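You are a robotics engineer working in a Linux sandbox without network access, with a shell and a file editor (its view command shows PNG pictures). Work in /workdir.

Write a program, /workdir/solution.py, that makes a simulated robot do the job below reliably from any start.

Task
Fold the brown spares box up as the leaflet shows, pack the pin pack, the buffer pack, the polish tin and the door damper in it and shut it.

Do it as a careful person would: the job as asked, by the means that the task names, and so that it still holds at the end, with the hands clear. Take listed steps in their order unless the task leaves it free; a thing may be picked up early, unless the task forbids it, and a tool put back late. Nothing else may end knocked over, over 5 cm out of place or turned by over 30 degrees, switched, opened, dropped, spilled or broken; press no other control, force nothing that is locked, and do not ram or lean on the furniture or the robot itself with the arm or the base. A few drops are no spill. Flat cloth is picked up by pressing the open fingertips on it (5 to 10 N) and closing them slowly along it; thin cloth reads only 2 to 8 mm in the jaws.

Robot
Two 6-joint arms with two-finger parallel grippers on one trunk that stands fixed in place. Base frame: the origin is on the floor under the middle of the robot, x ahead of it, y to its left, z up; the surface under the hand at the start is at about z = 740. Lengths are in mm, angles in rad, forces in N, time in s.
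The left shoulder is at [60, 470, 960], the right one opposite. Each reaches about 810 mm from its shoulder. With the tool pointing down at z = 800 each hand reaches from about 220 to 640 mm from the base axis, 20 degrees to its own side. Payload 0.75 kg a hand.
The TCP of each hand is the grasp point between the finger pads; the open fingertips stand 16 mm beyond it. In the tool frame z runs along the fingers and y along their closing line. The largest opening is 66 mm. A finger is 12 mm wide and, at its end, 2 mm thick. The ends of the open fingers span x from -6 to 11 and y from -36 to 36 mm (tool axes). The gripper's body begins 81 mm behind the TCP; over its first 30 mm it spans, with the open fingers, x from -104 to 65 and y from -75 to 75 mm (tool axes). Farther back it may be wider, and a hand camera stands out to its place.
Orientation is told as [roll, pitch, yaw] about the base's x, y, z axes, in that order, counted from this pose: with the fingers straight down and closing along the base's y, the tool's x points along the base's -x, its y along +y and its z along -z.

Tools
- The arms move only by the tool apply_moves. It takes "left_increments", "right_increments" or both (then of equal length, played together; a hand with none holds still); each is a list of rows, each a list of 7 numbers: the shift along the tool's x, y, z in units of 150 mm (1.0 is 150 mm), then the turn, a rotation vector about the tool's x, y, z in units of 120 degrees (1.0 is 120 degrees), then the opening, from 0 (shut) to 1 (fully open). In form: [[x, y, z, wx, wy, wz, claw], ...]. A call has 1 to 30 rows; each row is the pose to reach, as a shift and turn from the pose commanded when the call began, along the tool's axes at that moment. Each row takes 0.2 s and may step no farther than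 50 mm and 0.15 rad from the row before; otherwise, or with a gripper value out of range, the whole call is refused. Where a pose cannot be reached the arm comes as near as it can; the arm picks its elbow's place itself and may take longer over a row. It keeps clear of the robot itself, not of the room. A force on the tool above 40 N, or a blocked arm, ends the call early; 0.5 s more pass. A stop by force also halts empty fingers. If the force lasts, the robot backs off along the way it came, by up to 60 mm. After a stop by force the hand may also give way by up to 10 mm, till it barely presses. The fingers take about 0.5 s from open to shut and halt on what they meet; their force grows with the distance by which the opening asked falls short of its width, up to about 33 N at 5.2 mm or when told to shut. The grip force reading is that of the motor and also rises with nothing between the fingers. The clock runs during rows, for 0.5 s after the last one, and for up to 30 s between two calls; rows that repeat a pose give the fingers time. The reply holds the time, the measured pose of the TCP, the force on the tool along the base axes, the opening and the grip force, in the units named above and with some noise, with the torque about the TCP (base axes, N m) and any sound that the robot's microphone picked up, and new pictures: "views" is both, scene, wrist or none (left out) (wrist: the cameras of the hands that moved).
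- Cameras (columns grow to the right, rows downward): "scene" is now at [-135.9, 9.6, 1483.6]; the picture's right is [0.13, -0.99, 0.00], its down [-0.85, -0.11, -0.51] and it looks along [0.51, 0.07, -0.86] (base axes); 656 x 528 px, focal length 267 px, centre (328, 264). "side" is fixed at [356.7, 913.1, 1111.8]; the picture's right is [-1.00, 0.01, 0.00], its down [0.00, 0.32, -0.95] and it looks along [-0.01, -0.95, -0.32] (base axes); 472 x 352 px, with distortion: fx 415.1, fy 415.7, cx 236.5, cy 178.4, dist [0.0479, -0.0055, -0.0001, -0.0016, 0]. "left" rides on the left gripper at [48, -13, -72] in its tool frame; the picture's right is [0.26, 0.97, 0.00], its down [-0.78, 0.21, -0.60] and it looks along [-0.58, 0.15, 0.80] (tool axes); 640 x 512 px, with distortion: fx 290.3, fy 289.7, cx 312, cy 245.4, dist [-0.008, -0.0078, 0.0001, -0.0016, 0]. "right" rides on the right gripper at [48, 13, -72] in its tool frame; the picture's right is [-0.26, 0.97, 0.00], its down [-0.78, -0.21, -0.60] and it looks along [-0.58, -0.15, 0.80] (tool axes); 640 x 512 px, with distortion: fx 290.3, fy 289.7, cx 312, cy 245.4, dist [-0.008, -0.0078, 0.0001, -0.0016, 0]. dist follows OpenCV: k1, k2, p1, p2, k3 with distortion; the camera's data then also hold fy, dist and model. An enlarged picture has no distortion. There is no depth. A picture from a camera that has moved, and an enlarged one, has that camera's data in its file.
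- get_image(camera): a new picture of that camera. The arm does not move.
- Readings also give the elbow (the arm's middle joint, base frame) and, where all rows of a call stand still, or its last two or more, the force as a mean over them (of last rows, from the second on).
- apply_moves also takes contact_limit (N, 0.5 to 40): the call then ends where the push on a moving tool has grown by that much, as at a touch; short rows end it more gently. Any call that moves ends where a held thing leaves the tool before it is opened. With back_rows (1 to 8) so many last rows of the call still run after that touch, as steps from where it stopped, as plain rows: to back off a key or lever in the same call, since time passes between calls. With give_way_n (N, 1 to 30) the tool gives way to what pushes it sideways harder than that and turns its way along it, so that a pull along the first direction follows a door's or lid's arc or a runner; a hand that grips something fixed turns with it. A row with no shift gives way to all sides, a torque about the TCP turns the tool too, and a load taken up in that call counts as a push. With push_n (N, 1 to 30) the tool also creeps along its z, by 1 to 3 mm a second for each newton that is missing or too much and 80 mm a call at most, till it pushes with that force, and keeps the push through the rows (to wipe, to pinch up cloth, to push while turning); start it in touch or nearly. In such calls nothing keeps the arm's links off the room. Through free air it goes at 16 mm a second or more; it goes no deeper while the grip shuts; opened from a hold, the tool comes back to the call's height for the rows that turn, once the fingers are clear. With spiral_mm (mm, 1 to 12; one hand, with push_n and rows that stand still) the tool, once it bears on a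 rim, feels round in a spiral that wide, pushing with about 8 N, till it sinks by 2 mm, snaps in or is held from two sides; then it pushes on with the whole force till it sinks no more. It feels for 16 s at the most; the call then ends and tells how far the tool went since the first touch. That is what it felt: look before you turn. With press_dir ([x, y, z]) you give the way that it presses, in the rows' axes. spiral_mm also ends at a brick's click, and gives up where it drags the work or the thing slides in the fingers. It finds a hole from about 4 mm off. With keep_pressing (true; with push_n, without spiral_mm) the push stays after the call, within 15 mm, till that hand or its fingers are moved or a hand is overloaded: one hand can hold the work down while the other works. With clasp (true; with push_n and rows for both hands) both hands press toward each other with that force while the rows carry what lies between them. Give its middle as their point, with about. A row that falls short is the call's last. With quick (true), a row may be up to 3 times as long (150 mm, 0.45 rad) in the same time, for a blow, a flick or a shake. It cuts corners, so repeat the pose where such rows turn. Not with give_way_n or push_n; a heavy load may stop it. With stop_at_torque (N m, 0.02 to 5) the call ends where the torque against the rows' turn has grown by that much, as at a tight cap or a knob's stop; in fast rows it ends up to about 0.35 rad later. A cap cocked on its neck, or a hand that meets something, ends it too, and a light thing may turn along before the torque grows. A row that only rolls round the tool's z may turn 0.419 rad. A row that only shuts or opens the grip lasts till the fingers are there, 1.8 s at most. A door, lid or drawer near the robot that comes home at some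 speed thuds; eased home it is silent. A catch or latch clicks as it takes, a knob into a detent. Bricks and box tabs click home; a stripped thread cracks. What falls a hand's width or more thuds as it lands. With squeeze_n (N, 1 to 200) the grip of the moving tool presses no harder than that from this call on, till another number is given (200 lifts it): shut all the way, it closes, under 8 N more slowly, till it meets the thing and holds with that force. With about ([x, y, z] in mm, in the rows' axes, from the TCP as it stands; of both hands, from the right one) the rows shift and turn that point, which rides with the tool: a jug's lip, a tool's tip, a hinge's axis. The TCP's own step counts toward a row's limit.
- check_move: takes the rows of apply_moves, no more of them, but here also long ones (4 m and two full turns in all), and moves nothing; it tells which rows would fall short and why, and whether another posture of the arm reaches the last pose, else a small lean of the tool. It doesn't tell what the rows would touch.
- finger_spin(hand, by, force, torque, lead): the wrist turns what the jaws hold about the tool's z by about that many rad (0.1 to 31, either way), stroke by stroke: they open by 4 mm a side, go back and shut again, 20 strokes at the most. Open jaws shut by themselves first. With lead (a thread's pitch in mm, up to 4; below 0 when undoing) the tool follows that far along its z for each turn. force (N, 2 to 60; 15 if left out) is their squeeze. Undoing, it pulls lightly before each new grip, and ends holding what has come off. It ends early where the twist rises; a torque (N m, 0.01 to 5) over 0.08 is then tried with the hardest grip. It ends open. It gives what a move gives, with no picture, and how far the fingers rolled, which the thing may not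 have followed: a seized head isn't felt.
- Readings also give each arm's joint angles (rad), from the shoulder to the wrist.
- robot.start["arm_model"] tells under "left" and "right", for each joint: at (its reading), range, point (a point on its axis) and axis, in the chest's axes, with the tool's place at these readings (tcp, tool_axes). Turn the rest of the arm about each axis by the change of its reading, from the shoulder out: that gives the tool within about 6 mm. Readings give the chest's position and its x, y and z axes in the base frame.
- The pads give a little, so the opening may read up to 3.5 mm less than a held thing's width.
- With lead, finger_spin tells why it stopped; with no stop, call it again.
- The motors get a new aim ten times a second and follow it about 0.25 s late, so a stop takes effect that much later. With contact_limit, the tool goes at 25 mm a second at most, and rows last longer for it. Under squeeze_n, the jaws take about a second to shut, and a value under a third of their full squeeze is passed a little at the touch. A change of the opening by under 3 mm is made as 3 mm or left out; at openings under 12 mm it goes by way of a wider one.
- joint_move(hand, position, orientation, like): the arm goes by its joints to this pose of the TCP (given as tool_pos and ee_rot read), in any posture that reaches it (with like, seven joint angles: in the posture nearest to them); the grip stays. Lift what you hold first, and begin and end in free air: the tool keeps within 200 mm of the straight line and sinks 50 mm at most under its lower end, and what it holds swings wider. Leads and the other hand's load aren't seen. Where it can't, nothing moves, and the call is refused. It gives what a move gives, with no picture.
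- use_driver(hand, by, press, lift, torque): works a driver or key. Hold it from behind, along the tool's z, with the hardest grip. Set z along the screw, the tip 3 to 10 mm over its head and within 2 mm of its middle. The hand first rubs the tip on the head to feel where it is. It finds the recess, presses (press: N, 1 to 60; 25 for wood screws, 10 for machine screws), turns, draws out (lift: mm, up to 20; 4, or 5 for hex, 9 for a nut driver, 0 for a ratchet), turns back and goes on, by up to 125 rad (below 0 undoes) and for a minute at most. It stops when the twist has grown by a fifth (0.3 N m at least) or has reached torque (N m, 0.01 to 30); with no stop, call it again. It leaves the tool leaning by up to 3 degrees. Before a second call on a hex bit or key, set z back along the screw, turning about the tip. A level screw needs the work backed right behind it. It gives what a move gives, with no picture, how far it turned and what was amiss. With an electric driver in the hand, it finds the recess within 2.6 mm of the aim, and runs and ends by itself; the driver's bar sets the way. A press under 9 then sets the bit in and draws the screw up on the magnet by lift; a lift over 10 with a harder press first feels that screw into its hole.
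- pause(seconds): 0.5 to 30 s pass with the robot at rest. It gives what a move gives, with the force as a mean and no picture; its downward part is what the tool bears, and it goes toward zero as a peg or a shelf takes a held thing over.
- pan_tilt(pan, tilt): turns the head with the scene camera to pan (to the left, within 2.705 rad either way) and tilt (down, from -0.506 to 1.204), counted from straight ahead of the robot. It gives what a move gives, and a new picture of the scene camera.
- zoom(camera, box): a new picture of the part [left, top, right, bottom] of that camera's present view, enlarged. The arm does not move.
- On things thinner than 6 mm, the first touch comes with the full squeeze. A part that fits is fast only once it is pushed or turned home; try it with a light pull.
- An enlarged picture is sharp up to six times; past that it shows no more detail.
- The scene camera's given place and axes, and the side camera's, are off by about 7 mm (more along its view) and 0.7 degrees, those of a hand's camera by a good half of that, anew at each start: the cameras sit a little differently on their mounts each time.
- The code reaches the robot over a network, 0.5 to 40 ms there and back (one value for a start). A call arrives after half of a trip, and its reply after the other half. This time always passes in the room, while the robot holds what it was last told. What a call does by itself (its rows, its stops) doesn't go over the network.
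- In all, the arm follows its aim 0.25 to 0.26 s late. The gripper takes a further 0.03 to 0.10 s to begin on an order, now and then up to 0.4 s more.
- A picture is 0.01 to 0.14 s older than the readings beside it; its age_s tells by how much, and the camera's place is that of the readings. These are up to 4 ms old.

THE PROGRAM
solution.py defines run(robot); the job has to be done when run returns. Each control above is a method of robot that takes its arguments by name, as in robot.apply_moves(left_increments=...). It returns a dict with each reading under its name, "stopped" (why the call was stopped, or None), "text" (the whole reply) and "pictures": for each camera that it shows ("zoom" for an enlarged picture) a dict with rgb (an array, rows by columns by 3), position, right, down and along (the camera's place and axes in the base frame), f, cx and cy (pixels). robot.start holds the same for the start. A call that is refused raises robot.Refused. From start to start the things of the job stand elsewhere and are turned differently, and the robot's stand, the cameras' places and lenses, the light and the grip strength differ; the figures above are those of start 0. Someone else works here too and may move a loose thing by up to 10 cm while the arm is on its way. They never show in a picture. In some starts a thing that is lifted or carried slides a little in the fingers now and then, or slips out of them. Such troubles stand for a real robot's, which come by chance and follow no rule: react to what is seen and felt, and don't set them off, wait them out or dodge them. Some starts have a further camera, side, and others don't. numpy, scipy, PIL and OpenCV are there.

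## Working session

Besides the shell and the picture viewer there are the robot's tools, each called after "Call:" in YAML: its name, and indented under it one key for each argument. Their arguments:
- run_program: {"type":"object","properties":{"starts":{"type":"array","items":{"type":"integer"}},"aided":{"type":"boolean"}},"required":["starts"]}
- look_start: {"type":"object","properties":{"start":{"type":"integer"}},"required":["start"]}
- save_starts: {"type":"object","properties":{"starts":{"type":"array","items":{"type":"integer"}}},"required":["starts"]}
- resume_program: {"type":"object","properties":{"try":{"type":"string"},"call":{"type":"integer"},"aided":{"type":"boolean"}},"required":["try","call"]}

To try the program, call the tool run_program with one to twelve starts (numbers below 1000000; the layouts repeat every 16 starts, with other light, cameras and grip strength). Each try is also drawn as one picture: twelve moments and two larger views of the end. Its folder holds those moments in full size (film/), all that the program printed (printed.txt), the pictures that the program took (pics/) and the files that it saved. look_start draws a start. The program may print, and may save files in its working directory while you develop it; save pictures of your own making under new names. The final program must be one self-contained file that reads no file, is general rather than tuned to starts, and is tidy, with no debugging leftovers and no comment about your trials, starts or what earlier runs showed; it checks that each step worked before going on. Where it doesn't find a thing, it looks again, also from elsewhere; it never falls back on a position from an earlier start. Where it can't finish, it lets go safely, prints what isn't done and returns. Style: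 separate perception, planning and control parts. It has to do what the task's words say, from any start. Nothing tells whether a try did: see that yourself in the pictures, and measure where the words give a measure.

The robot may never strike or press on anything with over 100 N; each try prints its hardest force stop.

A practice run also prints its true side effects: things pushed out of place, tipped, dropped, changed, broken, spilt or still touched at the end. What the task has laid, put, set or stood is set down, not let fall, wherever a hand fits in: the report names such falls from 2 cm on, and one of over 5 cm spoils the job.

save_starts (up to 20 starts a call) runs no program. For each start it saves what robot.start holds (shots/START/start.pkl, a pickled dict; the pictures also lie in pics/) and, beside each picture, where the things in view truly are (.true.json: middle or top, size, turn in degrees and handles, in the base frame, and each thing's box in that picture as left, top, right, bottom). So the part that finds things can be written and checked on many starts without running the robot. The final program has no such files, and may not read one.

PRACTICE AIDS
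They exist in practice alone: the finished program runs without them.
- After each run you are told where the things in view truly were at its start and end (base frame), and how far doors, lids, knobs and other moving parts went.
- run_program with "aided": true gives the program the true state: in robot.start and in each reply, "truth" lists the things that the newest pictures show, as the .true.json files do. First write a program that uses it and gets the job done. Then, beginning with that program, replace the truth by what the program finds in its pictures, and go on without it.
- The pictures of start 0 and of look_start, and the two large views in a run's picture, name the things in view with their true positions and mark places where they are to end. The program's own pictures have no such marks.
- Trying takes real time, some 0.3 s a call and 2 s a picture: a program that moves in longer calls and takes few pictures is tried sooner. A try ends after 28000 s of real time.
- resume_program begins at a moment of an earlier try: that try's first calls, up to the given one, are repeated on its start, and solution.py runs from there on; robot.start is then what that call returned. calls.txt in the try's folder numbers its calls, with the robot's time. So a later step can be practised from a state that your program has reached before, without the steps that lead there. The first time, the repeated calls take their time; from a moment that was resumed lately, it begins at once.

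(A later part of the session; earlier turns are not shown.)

Call:
run_program:
  starts: [0]
  aided: true

```text
start 0: the program ran to its end; ended at 4 s after 9 calls; force stops 0; side effects: none; picture: runs/002_start0/film.png
truly, at the start (base frame, mm): brown spares box middle [424.0, -42.0, 741.0], turned -151.0 degrees; pin pack middle [620.0, 323.0, 750.0], turned -163.0 degrees; brown spares box inside top [425.0, -44.0, 743.0], turned -151.0 degrees; buffer pack middle [471.0, 300.0, 749.0], turned -161.0 degrees; polish tin middle [359.0, 349.0, 749.0], turned -180.0 degrees; door damper middle [298.0, 216.0, 748.0], turned -108.0 degrees; brown spares box right front ear middle [265.0, -7.0, 741.0], turned to -0.0 degrees (shut 90.0, open 0.0); brown spares box front wall middle [373.0, 52.0, 741.0], turned to -0.0 degrees (shut 90.0, open 0.0); brown spares box wall top middle [359.0, 77.0, 741.0], turned to -0.0 degrees (shut 90.0, open 0.0); brown spares box right side middle [317.0, -101.0, 741.0], turned to 0.0 degrees (shut 90.0, open 0.0); brown spares box inner wall middle [345.0, 102.0, 741.0], turned to -0.0 degrees (shut 90.0, open 0.0); brown spares box right back ear middle [368.0, -195.0, 741.0], turned to 0.0 degrees (shut 90.0, open 0.0); brown spares box left front ear middle [480.0, 111.0, 741.0], turned to -0.0 degrees (shut 90.0, open 0.0); brown spares box back wall middle [476.0, -136.0, 741.0], turned to -0.0 degrees (shut 90.0, open 0.0); brown spares box left side middle [531.0, 16.0, 741.0], turned to 0.0 degrees (shut 90.0, open 0.0); brown spares box left back ear middle [582.0, -77.0, 741.0], turned to 0.0 degrees (shut 90.0, open 0.0)
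truly, at the end (base frame, mm): brown spares box middle [424.0, -42.0, 741.0], turned -151.0 degrees; pin pack middle [620.0, 323.0, 750.0], turned -163.0 degrees; brown spares box inside top [425.0, -44.0, 743.0], turned -151.0 degrees; buffer pack middle [471.0, 300.0, 749.0], turned -161.0 degrees; polish tin middle [359.0, 349.0, 749.0], turned -180.0 degrees; door damper middle [298.0, 216.0, 748.0], turned -108.0 degrees; brown spares box right lid wing middle [428.0, -282.0, 741.0], turned to 0.0 degrees (shut 90.0, open 0.0); brown spares box right back ear middle [368.0, -195.0, 741.0], turned to 0.0 degrees (shut 90.0, open 0.0); brown spares box lid flap middle [571.0, -311.0, 741.0], turned to 0.0 degrees (shut 90.0, open 0.0); brown spares box lid middle [525.0, -226.0, 741.0], turned to 0.0 degrees (shut 90.0, open 0.0); brown spares box back wall middle [476.0, -136.0, 741.0], turned to -0.0 degrees (shut 90.0, open 0.0)
truly, parts that move: brown spares box right front ear turns from 90 (shut) to 0 (open) degrees: -0 at the start, -0 to -0 on the way, -0 at the end; brown spares box front wall turns from 90 (shut) to 0 (open) degrees: -0 at the start, -0 to -0 on the way, -0 at the end; brown spares box wall top turns from 90 (shut) to 0 (open) degrees: -0 at the start, -0 to -0 on the way, -0 at the end; brown spares box right side turns from 90 (shut) to 0 (open) degrees: 0 at the start, 0 to 0 on the way, 0 at the end; brown spares box inner wall turns from 90 (shut) to 0 (open) degrees: -0 at the start, -0 to -0 on the way, -0 at the end; brown spares box right back ear turns from 90 (shut) to 0 (open) degrees: 0 at the start, 0 to 0 on the way, 0 at the end; brown spares box left front ear turns from 90 (shut) to 0 (open) degrees: -0 at the start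, -0 to -0 on the way, -0 at the end; brown spares box back wall turns from 90 (shut) to 0 (open) degrees: -0 at the start, -0 to -0 on the way, -0 at the end
, "now": 0.0, "shut_open": [90.0, 0.0]}, {"name": "brown spares box back wall", "centre": [476.0, -136.0, 741.0], "moves": "turns", "axis": [-0.88, -0.48, 0.0], "pivot": [463.0, -114.0, 741.0], "now": -0.0, "shut_open": [90.0, 0.0]}]
355.59327681612154 231.5909807262942
4.06 times; it has an f, cx and cy of its own {'position': array([-1.1820e+02, -1.0000e-01,  1.5063e+03]), 'right': array([-9.e-04, -1.e+00,  0.e+00]), 'down': array([-6.825e-01,  6.000e-04, -7.309e-01]), 'along': array([ 7.309e-01, -7.000e-04, -6.825e-01]), 'f': 1083.3, 'cx': 218.3, 'cy': 398.0, 'age_s': 0.017, 'rgb': (528, 656, 3)}
[{"name": "brown spares box", "centre": [424.0, -42.0, 741.0], "size": [193.0, 163.0, 3.0], "yaw": -151.0, "tilt": 0, "foot_top_z": [740.0, 743.0]}, {"name": "pin pack", "centre": [620.0, 323.0, 750.0], "size": [62.0, 40.0, 20.0], "yaw": -163.0, "tilt": 0, "foot_top_z": [740.0, 760.0]}, {"name": "brown spares box inside", "top": [425.0, -44.0, 743.0], "size": [166.0, 126.0], "yaw": -151.0}, {"name": "buffer pack", "centre": [471.0, 300.0, 749.0], "size": [55.0, 36.0, 18.0], "yaw": -161.0, "tilt": 0, "foot_top_z": [740.0, 758.0]}, {"name": "polish tin", "centre": [359.0, 349.0, 749.0], "size": [47.0, 47.0, 19.0], "yaw": -180.0, "tilt": 0, "foot_top_z": [740.0, 759.0]}, {"name": "door damper", "centre": [298.0, 216.0, 748.0], "size": [69.0, 20.0, 17.0], "yaw": -108.0, "tilt": 0, "foot_top_z": [740.0, 757.0]}, {"name": "brown spares box right lid wing", "centre": [428.0, -282.0, 741.0], "handles": [[421.0, -300.0, 741.0]], "moves": "turns", "axis": [-0.48, 0.88, 0.0], "pivot": [444.0, -270.0, 741.0], "now": 0.0, "shut_open":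 [90.0, 0.0]}, {"name": "brown spares box right back ear", "centre": [368.0, -195.0, 741.0], "handles": [[383.0, -212.0, 741.0]], "moves": "turns", "axis": [-0.88, -0.48, 0.0], "pivot": [354.0, -170.0, 741.0], "now": 0.0, "shut_open": [90.0, 0.0]}, {"name": "brown spares box lid flap", "centre": [571.0, -311.0, 741.0], "handles": [[578.0, -323.0, 741.0]], "moves": "turns", "axis": [-0.88, -0.48, 0.0], "pivot": [561.0, -293.0, 741.0], "now": 0.0, "shut_open": [90.0, 0.0]}, {"name": "brown spares box lid", "centre": [525.0, -226.0, 741.0], "moves": "turns", "axis": [-0.88, -0.48, 0.0], "pivot": [488.0, -159.0, 741.0], "now": 0.0, "shut_open": [90.0, 0.0]}, {"name": "brown spares box back wall", "centre": [476.0, -136.0, 741.0], "moves": "turns", "axis": [-0.88, -0.48, 0.0], "pivot": [463.0, -114.0, 741.0], "now": -0.0, "shut_open": [90.0, 0.0]}]
```

```bash
cd /workdir; ls -R runs/002_start0; cat runs/002_start0/calls.txt; cut -c1-600 runs/002_start0/printed.txt
```

```text
runs/002_start0:
calls.txt
film
film.png
pics
printed.txt
solution.py

runs/002_start0/film:
00_0s.png
01_0s.png
02_0s.png
03_4s.png
04_4s.png
05_4s.png
06_4s.png
07_4s.png
08_4s.png
09_4s.png
10_4s.png
11_4s.png

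runs/002_start0/pics:
000_left.json
000_left.png
000_right.json
000_right.png
000_scene.json
000_scene.png
000_side.json
000_side.png
003_scene.json
003_scene.png
004_zoom.json
004_zoom.png
005_zoom.json
005_zoom.png
006_zoom.json
006_zoom.png
007_zoom.json
007_zoom.png
008_zoom.json
008_zoom.png
009_zoom.json
009_zoom.png
1 1.9 s joint_move
2 3.0 s joint_move
3 4.2 s pan_tilt
4 4.3 s zoom
5 4.3 s zoom
6 4.3 s zoom
7 4.4 s zoom
8 4.4 s zoom
9 4.5 s zoom
dict_keys(['stopped', 'text', 'time', 'left_tool_pos', 'left_ee_rot', 'left_wrist_force', 'left_moment', 'left_width', 'left_grip_force', 'left_joint angles', 'left_elbow', 'right_tool_pos', 'right_ee_rot', 'right_wrist_force', 'right_moment', 'right_width', 'right_grip_force', 'right_joint angles', 'right_elbow', 'chest position', 'chest axes', 'head pan, tilt', 'truth', 'pictures', 'arm_model'])
[{"name": "brown spares box", "centre": [424.0, -42.0, 741.0], "size": [193.0, 163.0, 3.0], "yaw": -151.0, "tilt": 0, "foot_top_z": [740.0, 743.0]}, {"name": "pin pack", "centre": [620.0, 323.0, 750.0], "size": [62.0, 40.0, 20.0], "yaw": -163.0, "tilt": 0, "foot_top_z": [740.0, 760.0]}, {"name": "brown spares box inside", "top": [425.0, -44.0, 743.0], "size": [166.0, 126.0], "yaw": -151.0}, {"name": "buffer pack", "centre": [471.0, 300.0, 749.0], "size": [55.0, 36.0, 18.0], "yaw": -161.0, "tilt": 0, "foot_top_z": [740.0, 758.0]}, {"name": "polish tin", "centre": [359.0, 349.0, 749.0], "size": 
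time: 1.9
left_tool_pos: [418.8, 323.5, 1011.6]
left_ee_rot: [0.005, 0.009, -0.002]
left_wrist_force: [-0.5, 0.1, 0.3]
left_moment: [-0.05, 0.04, 0.02]
left_width: 66.0
left_grip_force: 0.0
left_joint angles: [0.389, 0.112, 0.0, 1.593, -0.002, 1.449, 0.387]
left_elbow: [146.1, 435.1, 1252.0]
right_tool_pos: [352.5, -448.5, 1042.1]
right_ee_rot: [-0.006, 0.032, 0.0]
right_wrist_force: [3.6, 0.3, 1.7]
right_moment: [-0.01, 0.08, 0.05]
right_width: 66.0
right_grip_force: 0.0
right_joint angles: [0.075, -0.194, 0.0, 1.845, -0.003, 1.522, 0.075]
right_elbow: [60.9, -470.0, 1266.0]
chest position: [-0.0, -0.2, 960.0]
chest axes: [[1.0, -0.0001, 0.0], [0.0001, 1.0, 0.0], [0.0, 0.0, 1.0]]
head pan, tilt: [0.134, 1.033]
dict_keys(['stopped', 'text', 'time', 'left_tool_pos', 'left_ee_rot', 'left_wrist_force', 'left_moment', 'left_width', 'left_grip_force', 'left_joint angles', 'left_elbow', 'right_tool_pos', 'right_ee_rot', 'right_wrist_force', 'right_moment', 'right_width', 'right_grip_force', 'right_joint angles', 'right_elbow', 'chest position', 'chest axes', 'head pan, tilt', 'truth', 'pictures'])
time: 4.2
left_tool_pos: [352.5, 448.7, 1041.5]
left_ee_rot: [0.002, 0.023, -0.002]
left_wrist_force: [5.0, -1.1, 0.5]
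left_moment: [-0.02, -0.05, -0.01]
left_width: 66.0
left_grip_force: 0.0
left_joint angles: [0.073, -0.199, 0.0, 1.85, 0.0, 1.513, 0.072]
left_elbow: [59.1, 470.0, 1266.1]
right_tool_pos: [351.6, -449.9, 1041.9]
right_ee_rot: [-0.006, 0.032, -0.002]
right_wrist_force: [3.8, 1.1, 0.7]
right_moment: [-0.06, 0.07, 0.01]
right_width: 66.0
right_grip_force: 0.0
right_joint angles: [0.072, -0.197, 0.0, 1.848, -0.002, 1.522, 0.072]
right_elbow: [60.0, -469.9, 1265.9]
chest position: [-0.0, -0.2, 960.0]
chest axes: [[1.0, 0.0, 0.0], [0.0, 1.0, 0.0], [0.0, 0.0, 1.0]]
head pan, tilt: [-0.002, 0.75]
[{"name": "brown spares box", "centre": [424.0, -42.0, 741.0], "size": [193.0, 163.0, 3.0], "yaw": -151.0, "tilt": 0, "foot_top_z": [740.0, 743.0]}, {"name": "pin pack", "centre": [620.0, 323.0, 750.0], "size": [62.0, 40.0, 20.0], "yaw": -163.0, "tilt": 0, "foot_top_z": [740.0, 760.0]}, {"name": "brown spares box inside", "top": [425.0, -44.0, 743.0], "size": [166.0, 126.0], "yaw": -151.0}, {"name": "buffer pack", "centre": [471.0, 300.0, 749.0], "size": [55.0, 36.0, 18.0], "yaw": -161.0, "tilt": 0, "foot_top_z": [740.0, 758.0]}, {"name": "polish tin", "centre": [359.0, 349.0, 749.0], "size": 
355.59327681612154 231.5909807262942
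4.06 times; it has an f, cx and cy of its own {'position': array([-1.1820e+02, -1.0000e-01,  1.5063e+03]), 'right': array([-9.e-04, -1.e+00,  0.e+00]), 'down': array([-6.825e-01,  6.000e-04, -7.309e-01]), 'along': array([ 7.309e-01, -7.000e-04, -6.825e-01]), 'f': 1083.3, 'cx': 218.3, 'cy': 398.0, 'age_s': 0.017, 'rgb': (528, 656, 3)}
[{"name": "brown spares box", "centre": [424.0, -42.0, 741.0], "size": [193.0, 163.0, 3.0], "yaw": -151.0, "tilt": 0, "foot_top_z": [740.0, 743.0]}, {"name": "pin pack", "centre": [620.0, 323.0, 750.0], "size": [62.0, 40.0, 20.0], "yaw": -163.0, "tilt": 0, "foot_top_z": [740.0, 760.0]}, {"name": "brown spares box inside", "top": [425.0, -44.0, 743.0], "size": [166.0, 126.0], "yaw": -151.0}, {"name": "buffer pack", "centre": [471.0, 300.0, 749.0], "size": [55.0, 36.0, 18.0], "yaw": -161.0, "tilt": 0, "foot_top_z": [740.0, 758.0]}, {"name": "polish tin", "centre": [359.0, 349.0, 749.0], "size": 
```

```bash
cd /workdir; python3 -c "
from PIL import Image
W=Image.new('RGB',(656*2,528*2))
for i,(k) in enumerate([5,7,6,8]):
    W.paste(Image.open(f'runs/002_start0/pics/00{k}_zoom.png'),((i%2)*656,(i//2)*528))
W.save('/tmp/m.png')
"
```

```text
(no output)
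```

View /tmp/m.png

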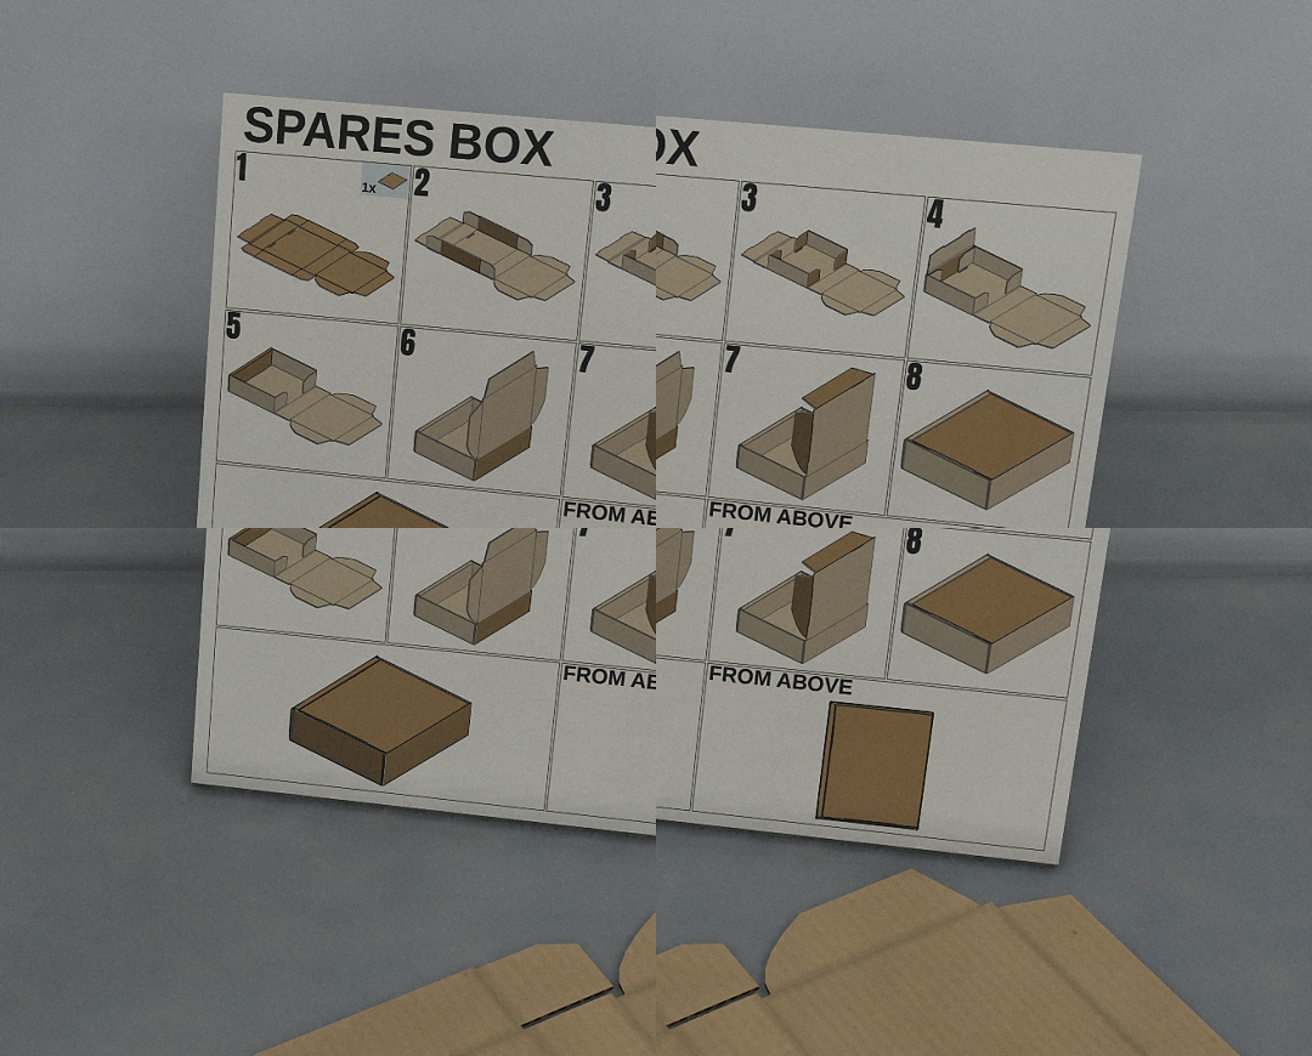

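View /workdir/runs/002_start0/pics/009_zoom.png

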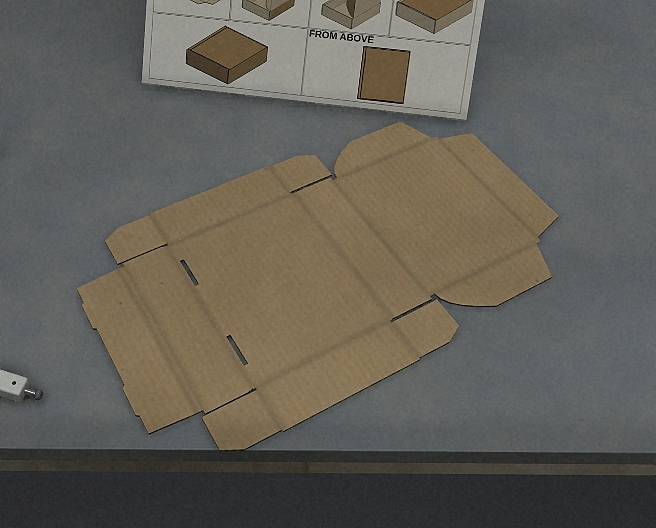

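View /workdir/runs/002_start0/film.png

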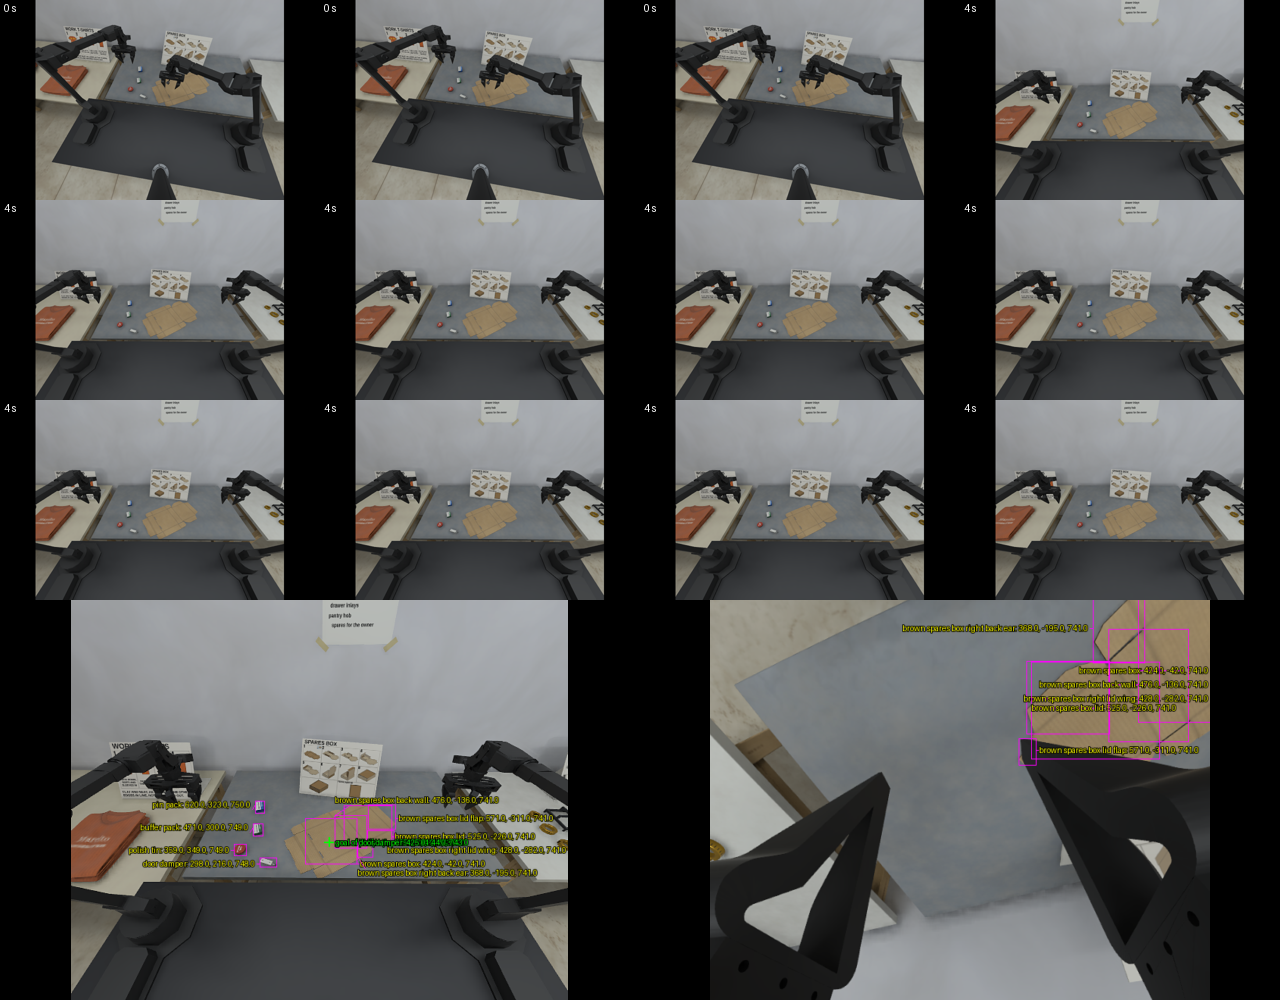

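```bash
cd /workdir; mkdir -p dev; python3 - <<'EOF'
import json,glob,numpy as np, collections
acc=collections.defaultdict(list)
for s in range(16):
    T={}
    for f in glob.glob(f'shots/{s}/pics/*.true.json'):
        for t in json.load(open(f))['things']: T[t['name']]=t
    b=T['brown spares box']; a=np.radians(b['yaw'])
    R=np.array([[np.cos(a),-np.sin(a),0],[np.sin(a),np.cos(a),0],[0,0,1]])
    c=np.array(b['centre'])
    for n,t in T.items():
        if 'pivot' in t:
            n=n.replace('brown spares box ','')
            acc[n,'pivot'].append(R.T@(np.array(t['pivot'])-c))
            acc[n,'centre'].append(R.T@(np.array(t['centre'])-c))
            acc[n,'axis'].append(R.T@(np.array(t['axis'])))
            if 'handles' in t: acc[n,'handle'].append(R.T@(np.array(t['handles'][0])-c))
for k in sorted(acc): print(k,len(acc[k]),np.round(np.mean(acc[k],0),1))
EOF
cat > solution.py <<'EOF'
import numpy as np, json, os, sys, time
from PIL import Image
def proj(p,X):
    d=np.array(X)-p['position']; z=d@p['along']
    return p['cx']+p['f']*(d@p['right'])/z, p['cy']+p['f']*(d@p['down'])/z
def zoomat(robot,cam,p,X,h):
    u,v=proj(p,X); H,W=p['rgb'].shape[:2]
    w=h*W/H
    return robot.zoom(camera=cam,box=[int(max(0,u-w)),int(max(0,v-h)),int(min(W,u+w)),int(min(H,v+h))])
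def run(robot):
    print(os.getcwd(), os.listdir('.'), os.path.exists('/workdir/dev'), sys.executable, os.cpu_count())
    t=time.time()
    r=robot.joint_move(hand='right', position=[350,-450,1050], orientation=[0,0,0])
    r=robot.joint_move(hand='left', position=[350,450,950], orientation=[0,0,0])
    print(time.time()-t)
    p=robot.get_image(camera='side')['pictures']['side']
    print(time.time()-t)
    zoomat(robot,'side',p,[350,450,1020],110)
    r=robot.joint_move(hand='left', position=[350,450,950], orientation=[0,0,1.57])
    zoomat(robot,'side',p,[350,450,1020],110)
    robot.apply_moves(left_increments=[[0,0,0,0,0,0,0]]*3,views='wrist')
    zoomat(robot,'side',p,[350,450,980],60)
    r=robot.joint_move(hand='left', position=[350,450,950], orientation=[0,0,0])
    zoomat(robot,'side',p,[350,450,980],60)
    r=robot.pan_tilt(pan=0.0,tilt=0.9)
    p=r['pictures']['scene']
    for X in ([400,60,740],[500,0,740],[350,-100,740],[450,-150,740],[520,-270,740]):
        zoomat(robot,'scene',p,X,44)
    print(time.time()-t)
EOF
```

```text
('back wall', 'axis') 16 [ 1. -0.  0.]
('back wall', 'centre') 16 [  0.3 107.3   0. ]
('back wall', 'pivot') 16 [ 0.1 81.7  0. ]
('front wall', 'axis') 16 [-1.  0.  0.]
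('front wall', 'centre') 16 [  -0.  -107.3    0. ]
('front wall', 'pivot') 16 [ -0.  -81.5   0. ]
('inner wall', 'axis') 12 [-1.  0.  0.]
('inner wall', 'centre') 12 [-1.000e-01 -1.644e+02  0.000e+00]
('inner wall', 'handle') 12 [  -0.2 -181.5    0. ]
('inner wall', 'pivot') 12 [-1.000e-01 -1.392e+02  0.000e+00]
('left back ear', 'axis') 14 [ 1. -0.  0.]
('left back ear', 'centre') 14 [-121.9  107.     0. ]
('left back ear', 'handle') 14 [-111.6  128.8    0. ]
('left back ear', 'pivot') 14 [-122.6   78.2    0. ]
('left front ear', 'axis') 12 [-1.  0.  0.]
('left front ear', 'centre') 12 [-122.  -107.2    0. ]
('left front ear', 'handle') 12 [-111.7 -130.     0. ]
('left front ear', 'pivot') 12 [-122.6  -78.     0. ]
('left lid wing', 'axis') 3 [-0.  1.  0.]
('left lid wing', 'centre') 3 [-111.9  212.5    0. ]
('left lid wing', 'handle') 3 [-127.7  224.2    0. ]
('left lid wing', 'pivot') 3 [-92.6 209.3   0. ]
('left side', 'axis') 16 [0. 1. 0.]
('left side', 'centre') 16 [-122.     0.2    0. ]
('left side', 'pivot') 16 [-96.2   0.2   0. ]
('lid', 'axis') 5 [1. 0. 0.]
('lid', 'centre') 5 [ -0.6 209.3   0. ]
('lid', 'pivot') 5 [-1.000e-01  1.326e+02  0.000e+00]
('lid flap', 'axis') 1 [ 1. -0.  0.]
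('lid flap', 'centre') 1 [ -1.  306.5   0. ]
('lid flap', 'handle') 1 [ -1.2 320.5   0. ]
('lid flap', 'pivot') 1 [ -1.1 285.4   0. ]
('right back ear', 'axis') 14 [ 1. -0.  0.]
('right back ear', 'centre') 14 [122.3 106.7   0. ]
('right back ear', 'handle') 14 [118.  128.6   0. ]
('right back ear', 'pivot') 14 [123.1  78.1   0. ]
('right front ear', 'axis') 14 [-1.  0.  0.]
('right front ear', 'centre') 14 [ 122.1 -107.6    0. ]
('right front ear', 'handle') 14 [ 117.8 -130.3    0. ]
('right front ear', 'pivot') 14 [122.9 -78.2   0. ]
('right lid wing', 'axis') 5 [-0. -1.  0.]
('right lid wing', 'centre') 5 [112.1 212.2   0. ]
('right lid wing', 'handle') 5 [127.2 224.4   0. ]
('right lid wing', 'pivot') 5 [ 92.  209.2   0. ]
('right side', 'axis') 16 [-0. -1.  0.]
('right side', 'centre') 16 [ 1.223e+02 -1.000e-01  0.000e+00]
('right side', 'pivot') 16 [96.7 -0.   0. ]
('wall top', 'axis') 15 [-1.  0.  0.]
('wall top', 'centre') 15 [  -0. -136.    0.]
('wall top', 'pivot') 15 [ 1.000e-01 -1.326e+02  0.000e+00]
```

Call:
run_program:
  starts: [0]

```text
start 0: the program ran to its end; ended at 10 s after 16 calls; force stops 0; side effects: none; picture: runs/003_start0/film.png
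truly, at the start (base frame, mm): brown spares box middle [424.0, -42.0, 741.0], turned -151.0 degrees; pin pack middle [620.0, 323.0, 750.0], turned -163.0 degrees; brown spares box inside top [425.0, -44.0, 743.0], turned -151.0 degrees; buffer pack middle [471.0, 300.0, 749.0], turned -161.0 degrees; polish tin middle [359.0, 349.0, 749.0], turned -180.0 degrees; door damper middle [298.0, 216.0, 748.0], turned -108.0 degrees; brown spares box right front ear middle [265.0, -7.0, 741.0], turned to -0.0 degrees (shut 90.0, open 0.0); brown spares box front wall middle [373.0, 52.0, 741.0], turned to -0.0 degrees (shut 90.0, open 0.0); brown spares box wall top middle [359.0, 77.0, 741.0], turned to -0.0 degrees (shut 90.0, open 0.0); brown spares box right side middle [317.0, -101.0, 741.0], turned to 0.0 degrees (shut 90.0, open 0.0); brown spares box inner wall middle [345.0, 102.0, 741.0], turned to -0.0 degrees (shut 90.0, open 0.0); brown spares box right back ear middle [368.0, -195.0, 741.0], turned to 0.0 degrees (shut 90.0, open 0.0); brown spares box left front ear middle [480.0, 111.0, 741.0], turned to -0.0 degrees (shut 90.0, open 0.0); brown spares box back wall middle [476.0, -136.0, 741.0], turned to -0.0 degrees (shut 90.0, open 0.0); brown spares box left side middle [531.0, 16.0, 741.0], turned to 0.0 degrees (shut 90.0, open 0.0); brown spares box left back ear middle [582.0, -77.0, 741.0], turned to 0.0 degrees (shut 90.0, open 0.0)
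truly, at the end (base frame, mm): brown spares box middle [424.0, -42.0, 741.0], turned -151.0 degrees; pin pack middle [620.0, 323.0, 750.0], turned -163.0 degrees; brown spares box inside top [425.0, -44.0, 743.0], turned -151.0 degrees; buffer pack middle [471.0, 300.0, 749.0], turned -161.0 degrees; polish tin middle [359.0, 349.0, 749.0], turned -180.0 degrees; door damper middle [298.0, 216.0, 748.0], turned -108.0 degrees; brown spares box right lid wing middle [428.0, -282.0, 741.0], turned to 0.0 degrees (shut 90.0, open 0.0); brown spares box right back ear middle [368.0, -195.0, 741.0], turned to 0.0 degrees (shut 90.0, open 0.0); brown spares box lid flap middle [571.0, -311.0, 741.0], turned to 0.0 degrees (shut 90.0, open 0.0); brown spares box inner wall middle [345.0, 102.0, 741.0], turned to -0.0 degrees (shut 90.0, open 0.0); brown spares box lid middle [525.0, -226.0, 741.0], turned to 0.0 degrees (shut 90.0, open 0.0); brown spares box left front ear middle [480.0, 111.0, 741.0], turned to -0.0 degrees (shut 90.0, open 0.0); brown spares box wall top middle [359.0, 77.0, 741.0], turned to -0.0 degrees (shut 90.0, open 0.0); brown spares box front wall middle [373.0, 52.0, 741.0], turned to -0.0 degrees (shut 90.0, open 0.0); brown spares box back wall middle [476.0, -136.0, 741.0], turned to -0.0 degrees (shut 90.0, open 0.0)
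truly, parts that move: brown spares box right front ear turns from 90 (shut) to 0 (open) degrees: -0 at the start, -0 to -0 on the way, -0 at the end; brown spares box front wall turns from 90 (shut) to 0 (open) degrees: -0 at the start, -0 to -0 on the way, -0 at the end; brown spares box wall top turns from 90 (shut) to 0 (open) degrees: -0 at the start, -0 to -0 on the way, -0 at the end; brown spares box right side turns from 90 (shut) to 0 (open) degrees: 0 at the start, 0 to 0 on the way, 0 at the end; brown spares box inner wall turns from 90 (shut) to 0 (open) degrees: -0 at the start, -0 to -0 on the way, -0 at the end; brown spares box right back ear turns from 90 (shut) to 0 (open) degrees: 0 at the start, 0 to 0 on the way, 0 at the end; brown spares box left front ear turns from 90 (shut) to 0 (open) degrees: -0 at the start, -0 to -0 on the way, -0 at the end; brown spares box back wall turns from 90 (shut) to 0 (open) degrees: -0 at the start, -0 to -0 on the way, -0 at the end
2.017749309539795
2.4676740169525146
12.0236496925354
```

```bash
cd /workdir; cat > dev/mont.py <<'EOF'
import sys
from PIL import Image, ImageDraw
import os
def mont(files,cols=3,out='/tmp/m.png',w=None):
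    ims=[Image.open(f).convert('RGB') for f in files]
    if w: ims=[im.resize((w,int(im.height*w/im.width)),Image.LANCZOS) for im in ims]
    W=max(i.width for i in ims);H=max(i.height for i in ims)
    rows=(len(ims)+cols-1)//cols
    M=Image.new('RGB',(W*min(cols,len(ims)),H*rows))
    for k,(im,f) in enumerate(zip(ims,files)):
        ImageDraw.Draw(im).text((3,3),os.path.basename(f),fill=(255,255,0))
        M.paste(im,((k%cols)*W,(k//cols)*H))
    M.save(out)
if __name__=='__main__':
    cols=int(sys.argv[1]); w=int(sys.argv[2]) or None
    mont(sys.argv[3:],cols,w=w)
EOF
ls runs/003_start0/pics/*.png | xargs -n1 basename | tr '\n' ' '; cd runs/003_start0/pics; python3 /workdir/dev/mont.py 3 0 004_zoom.png 006_zoom.png 008_zoom.png 010_zoom.png 007_left.png
```

```text
000_left.png 000_right.png 000_scene.png 000_side.png 003_side.png 004_zoom.png 007_zoom.png 008_left.png 009_zoom.png 011_zoom.png 012_scene.png 013_zoom.png 014_zoom.png 015_zoom.png 016_zoom.png 017_zoom.png Traceback (most recent call last):
  File "/workdir/dev/mont.py", line 16, in <module>
    mont(sys.argv[3:],cols,w=w)
    ~~~~^^^^^^^^^^^^^^^^^^^^^^^
  File "/workdir/dev/mont.py", line 5, in mont
    ims=[Image.open(f).convert('RGB') for f in files]
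         ~~~~~~~~~~^^^
    fp = builtins.open(filename, "rb")
FileNotFoundError: [Errno 2] No such file or directory: '006_zoom.png'
```

View /tmp/m.png

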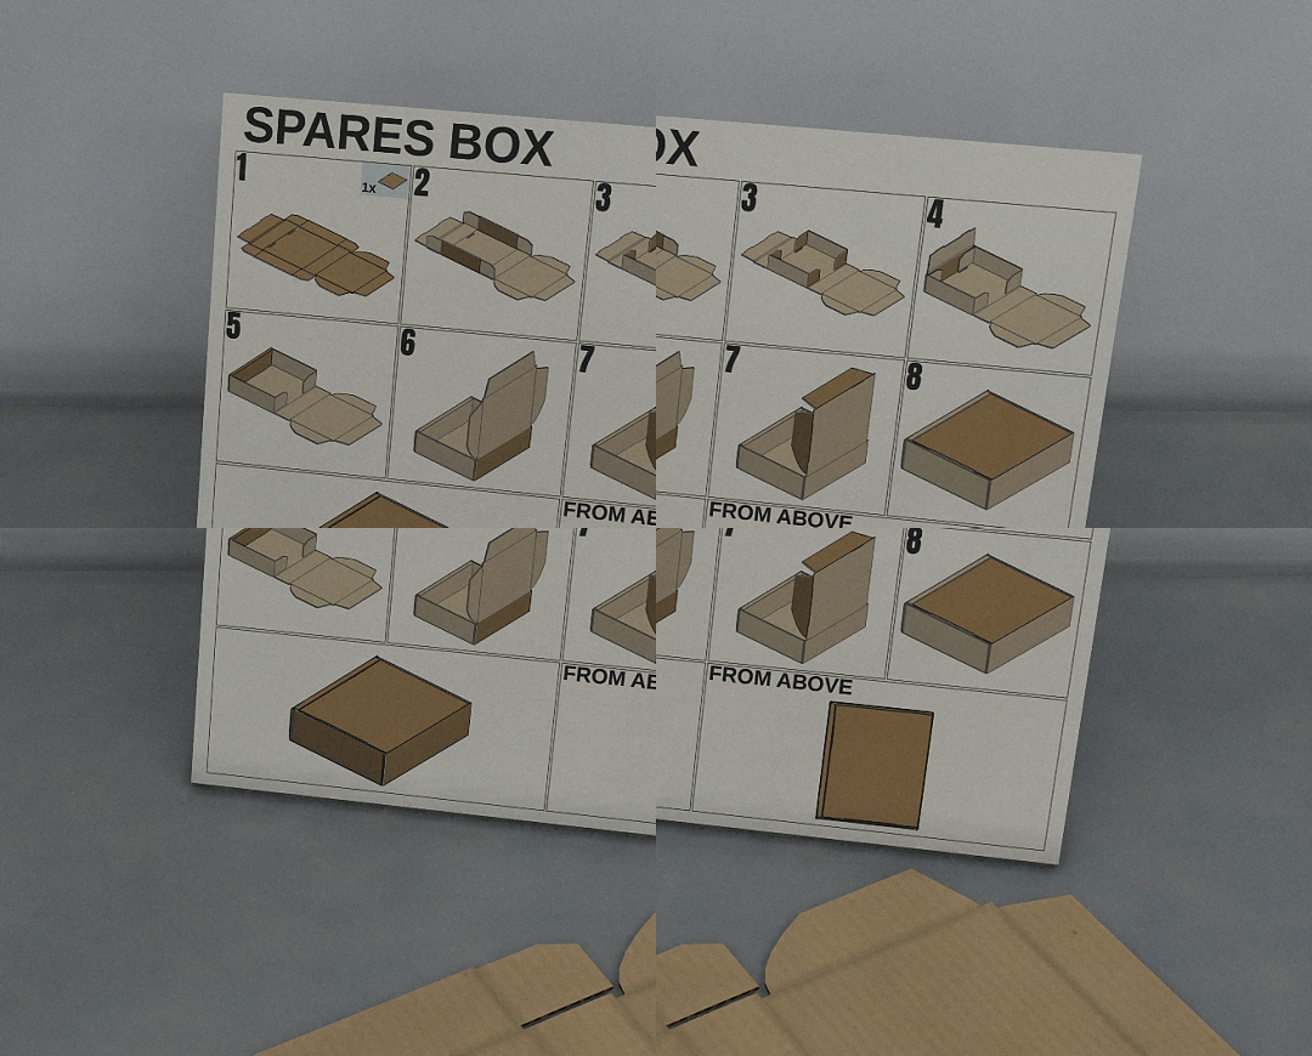

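```bash
cd /workdir/runs/003_start0/pics; python3 /workdir/dev/mont.py 3 0 004_zoom.png 007_zoom.png 009_zoom.png 011_zoom.png 008_left.png
```

```text
(no output)
```

View /tmp/m.png

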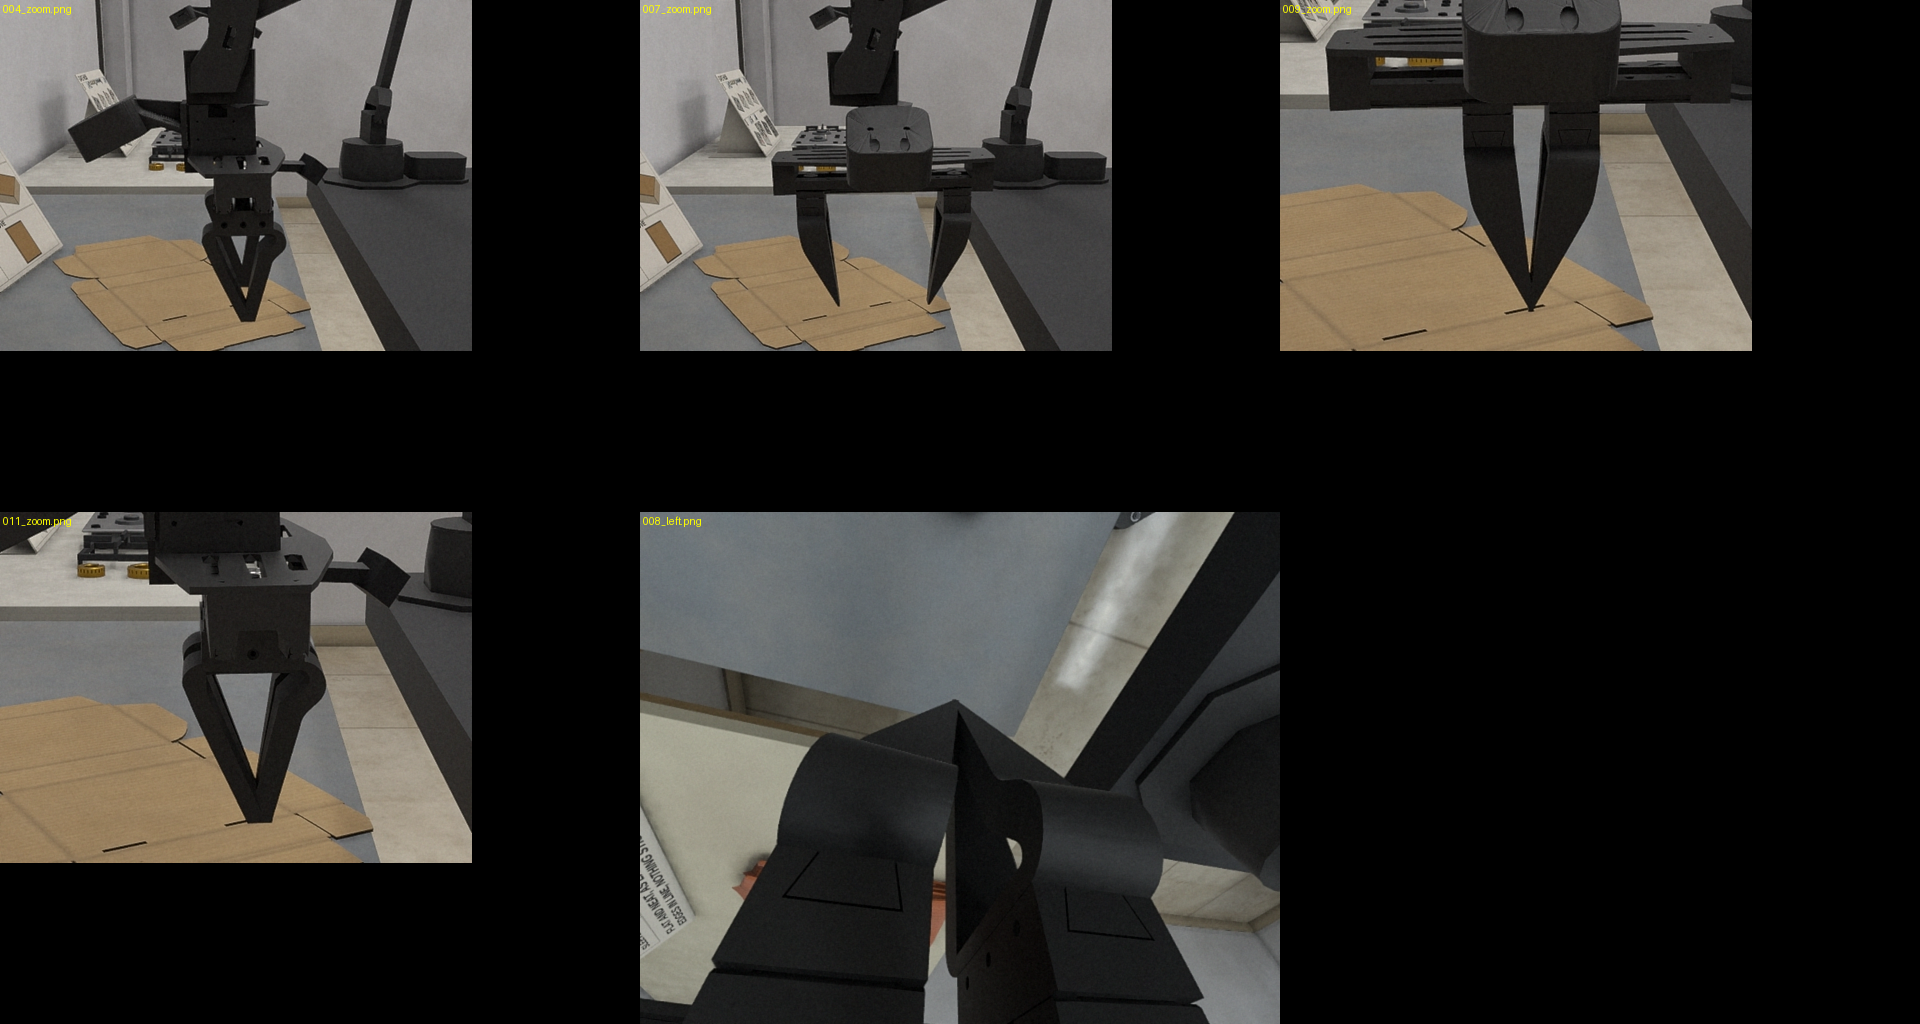

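```bash
cd /workdir; cat > dev/rect.py <<'EOF'
import numpy as np, json, cv2
def load(path):
    c=json.load(open(path+'.json')); c['rgb']=cv2.imread(path+'.png')[:,:,::-1]
    for k in ('position','right','down','along'): c[k]=np.array(c[k])
    return c
def proj(c,X):
    d=X-c['position']; z=d@c['along']
    return np.stack([c['cx']+c['f']*(d@c['right'])/z, c['cy']+c.get('fy',c['f'])*(d@c['down'])/z],-1)
if __name__=='__main__':
    a=np.radians(-151.3); R=np.array([[np.cos(a),-np.sin(a),0],[np.sin(a),np.cos(a),0],[0,0,1]]); c0=np.array([424,-42,742.7])
    s=3
    u,v=np.meshgrid(np.arange(-210,345,1/s),np.arange(-165,165,1/s))
    P=np.stack([v,u,0*u],-1)@R.T+c0
    acc=np.zeros(u.shape+(3,));w=np.zeros(u.shape)
    for k in range(13,18):
        c=load(f'runs/003_start0/pics/0{k}_zoom')
        q=proj(c,P).astype(np.float32)-0.5
        im=cv2.remap(np.ascontiguousarray(c['rgb']),q[...,0],q[...,1],cv2.INTER_LINEAR)
        m=np.clip(np.minimum(np.minimum(q[...,0],654-q[...,0]),np.minimum(q[...,1],526-q[...,1])),0,None)**2
        acc+=im*m[...,None];w+=m
    im=np.clip(1.5*acc/np.maximum(w,1e-6)[...,None],0,255).astype(np.uint8)
    np.save('/tmp/rect.npy',im)
    for x in range(-200,345,20):
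        cv2.line(im,(int((x+210)*s),0),(int((x+210)*s),12),(255,255,0)); cv2.putText(im,str(x),(int((x+210)*s)-12,25),0,0.4,(255,255,0))
    for y in range(-160,165,20):
        cv2.line(im,(0,int((y+165)*s)),(12,int((y+165)*s)),(255,255,0)); cv2.putText(im,str(y),(14,int((y+165)*s)+4),0,0.4,(255,255,0))
    cv2.imwrite('/tmp/m.png',im[:,:,::-1])
EOF
python3 dev/rect.py
```

```text
(no output)
```

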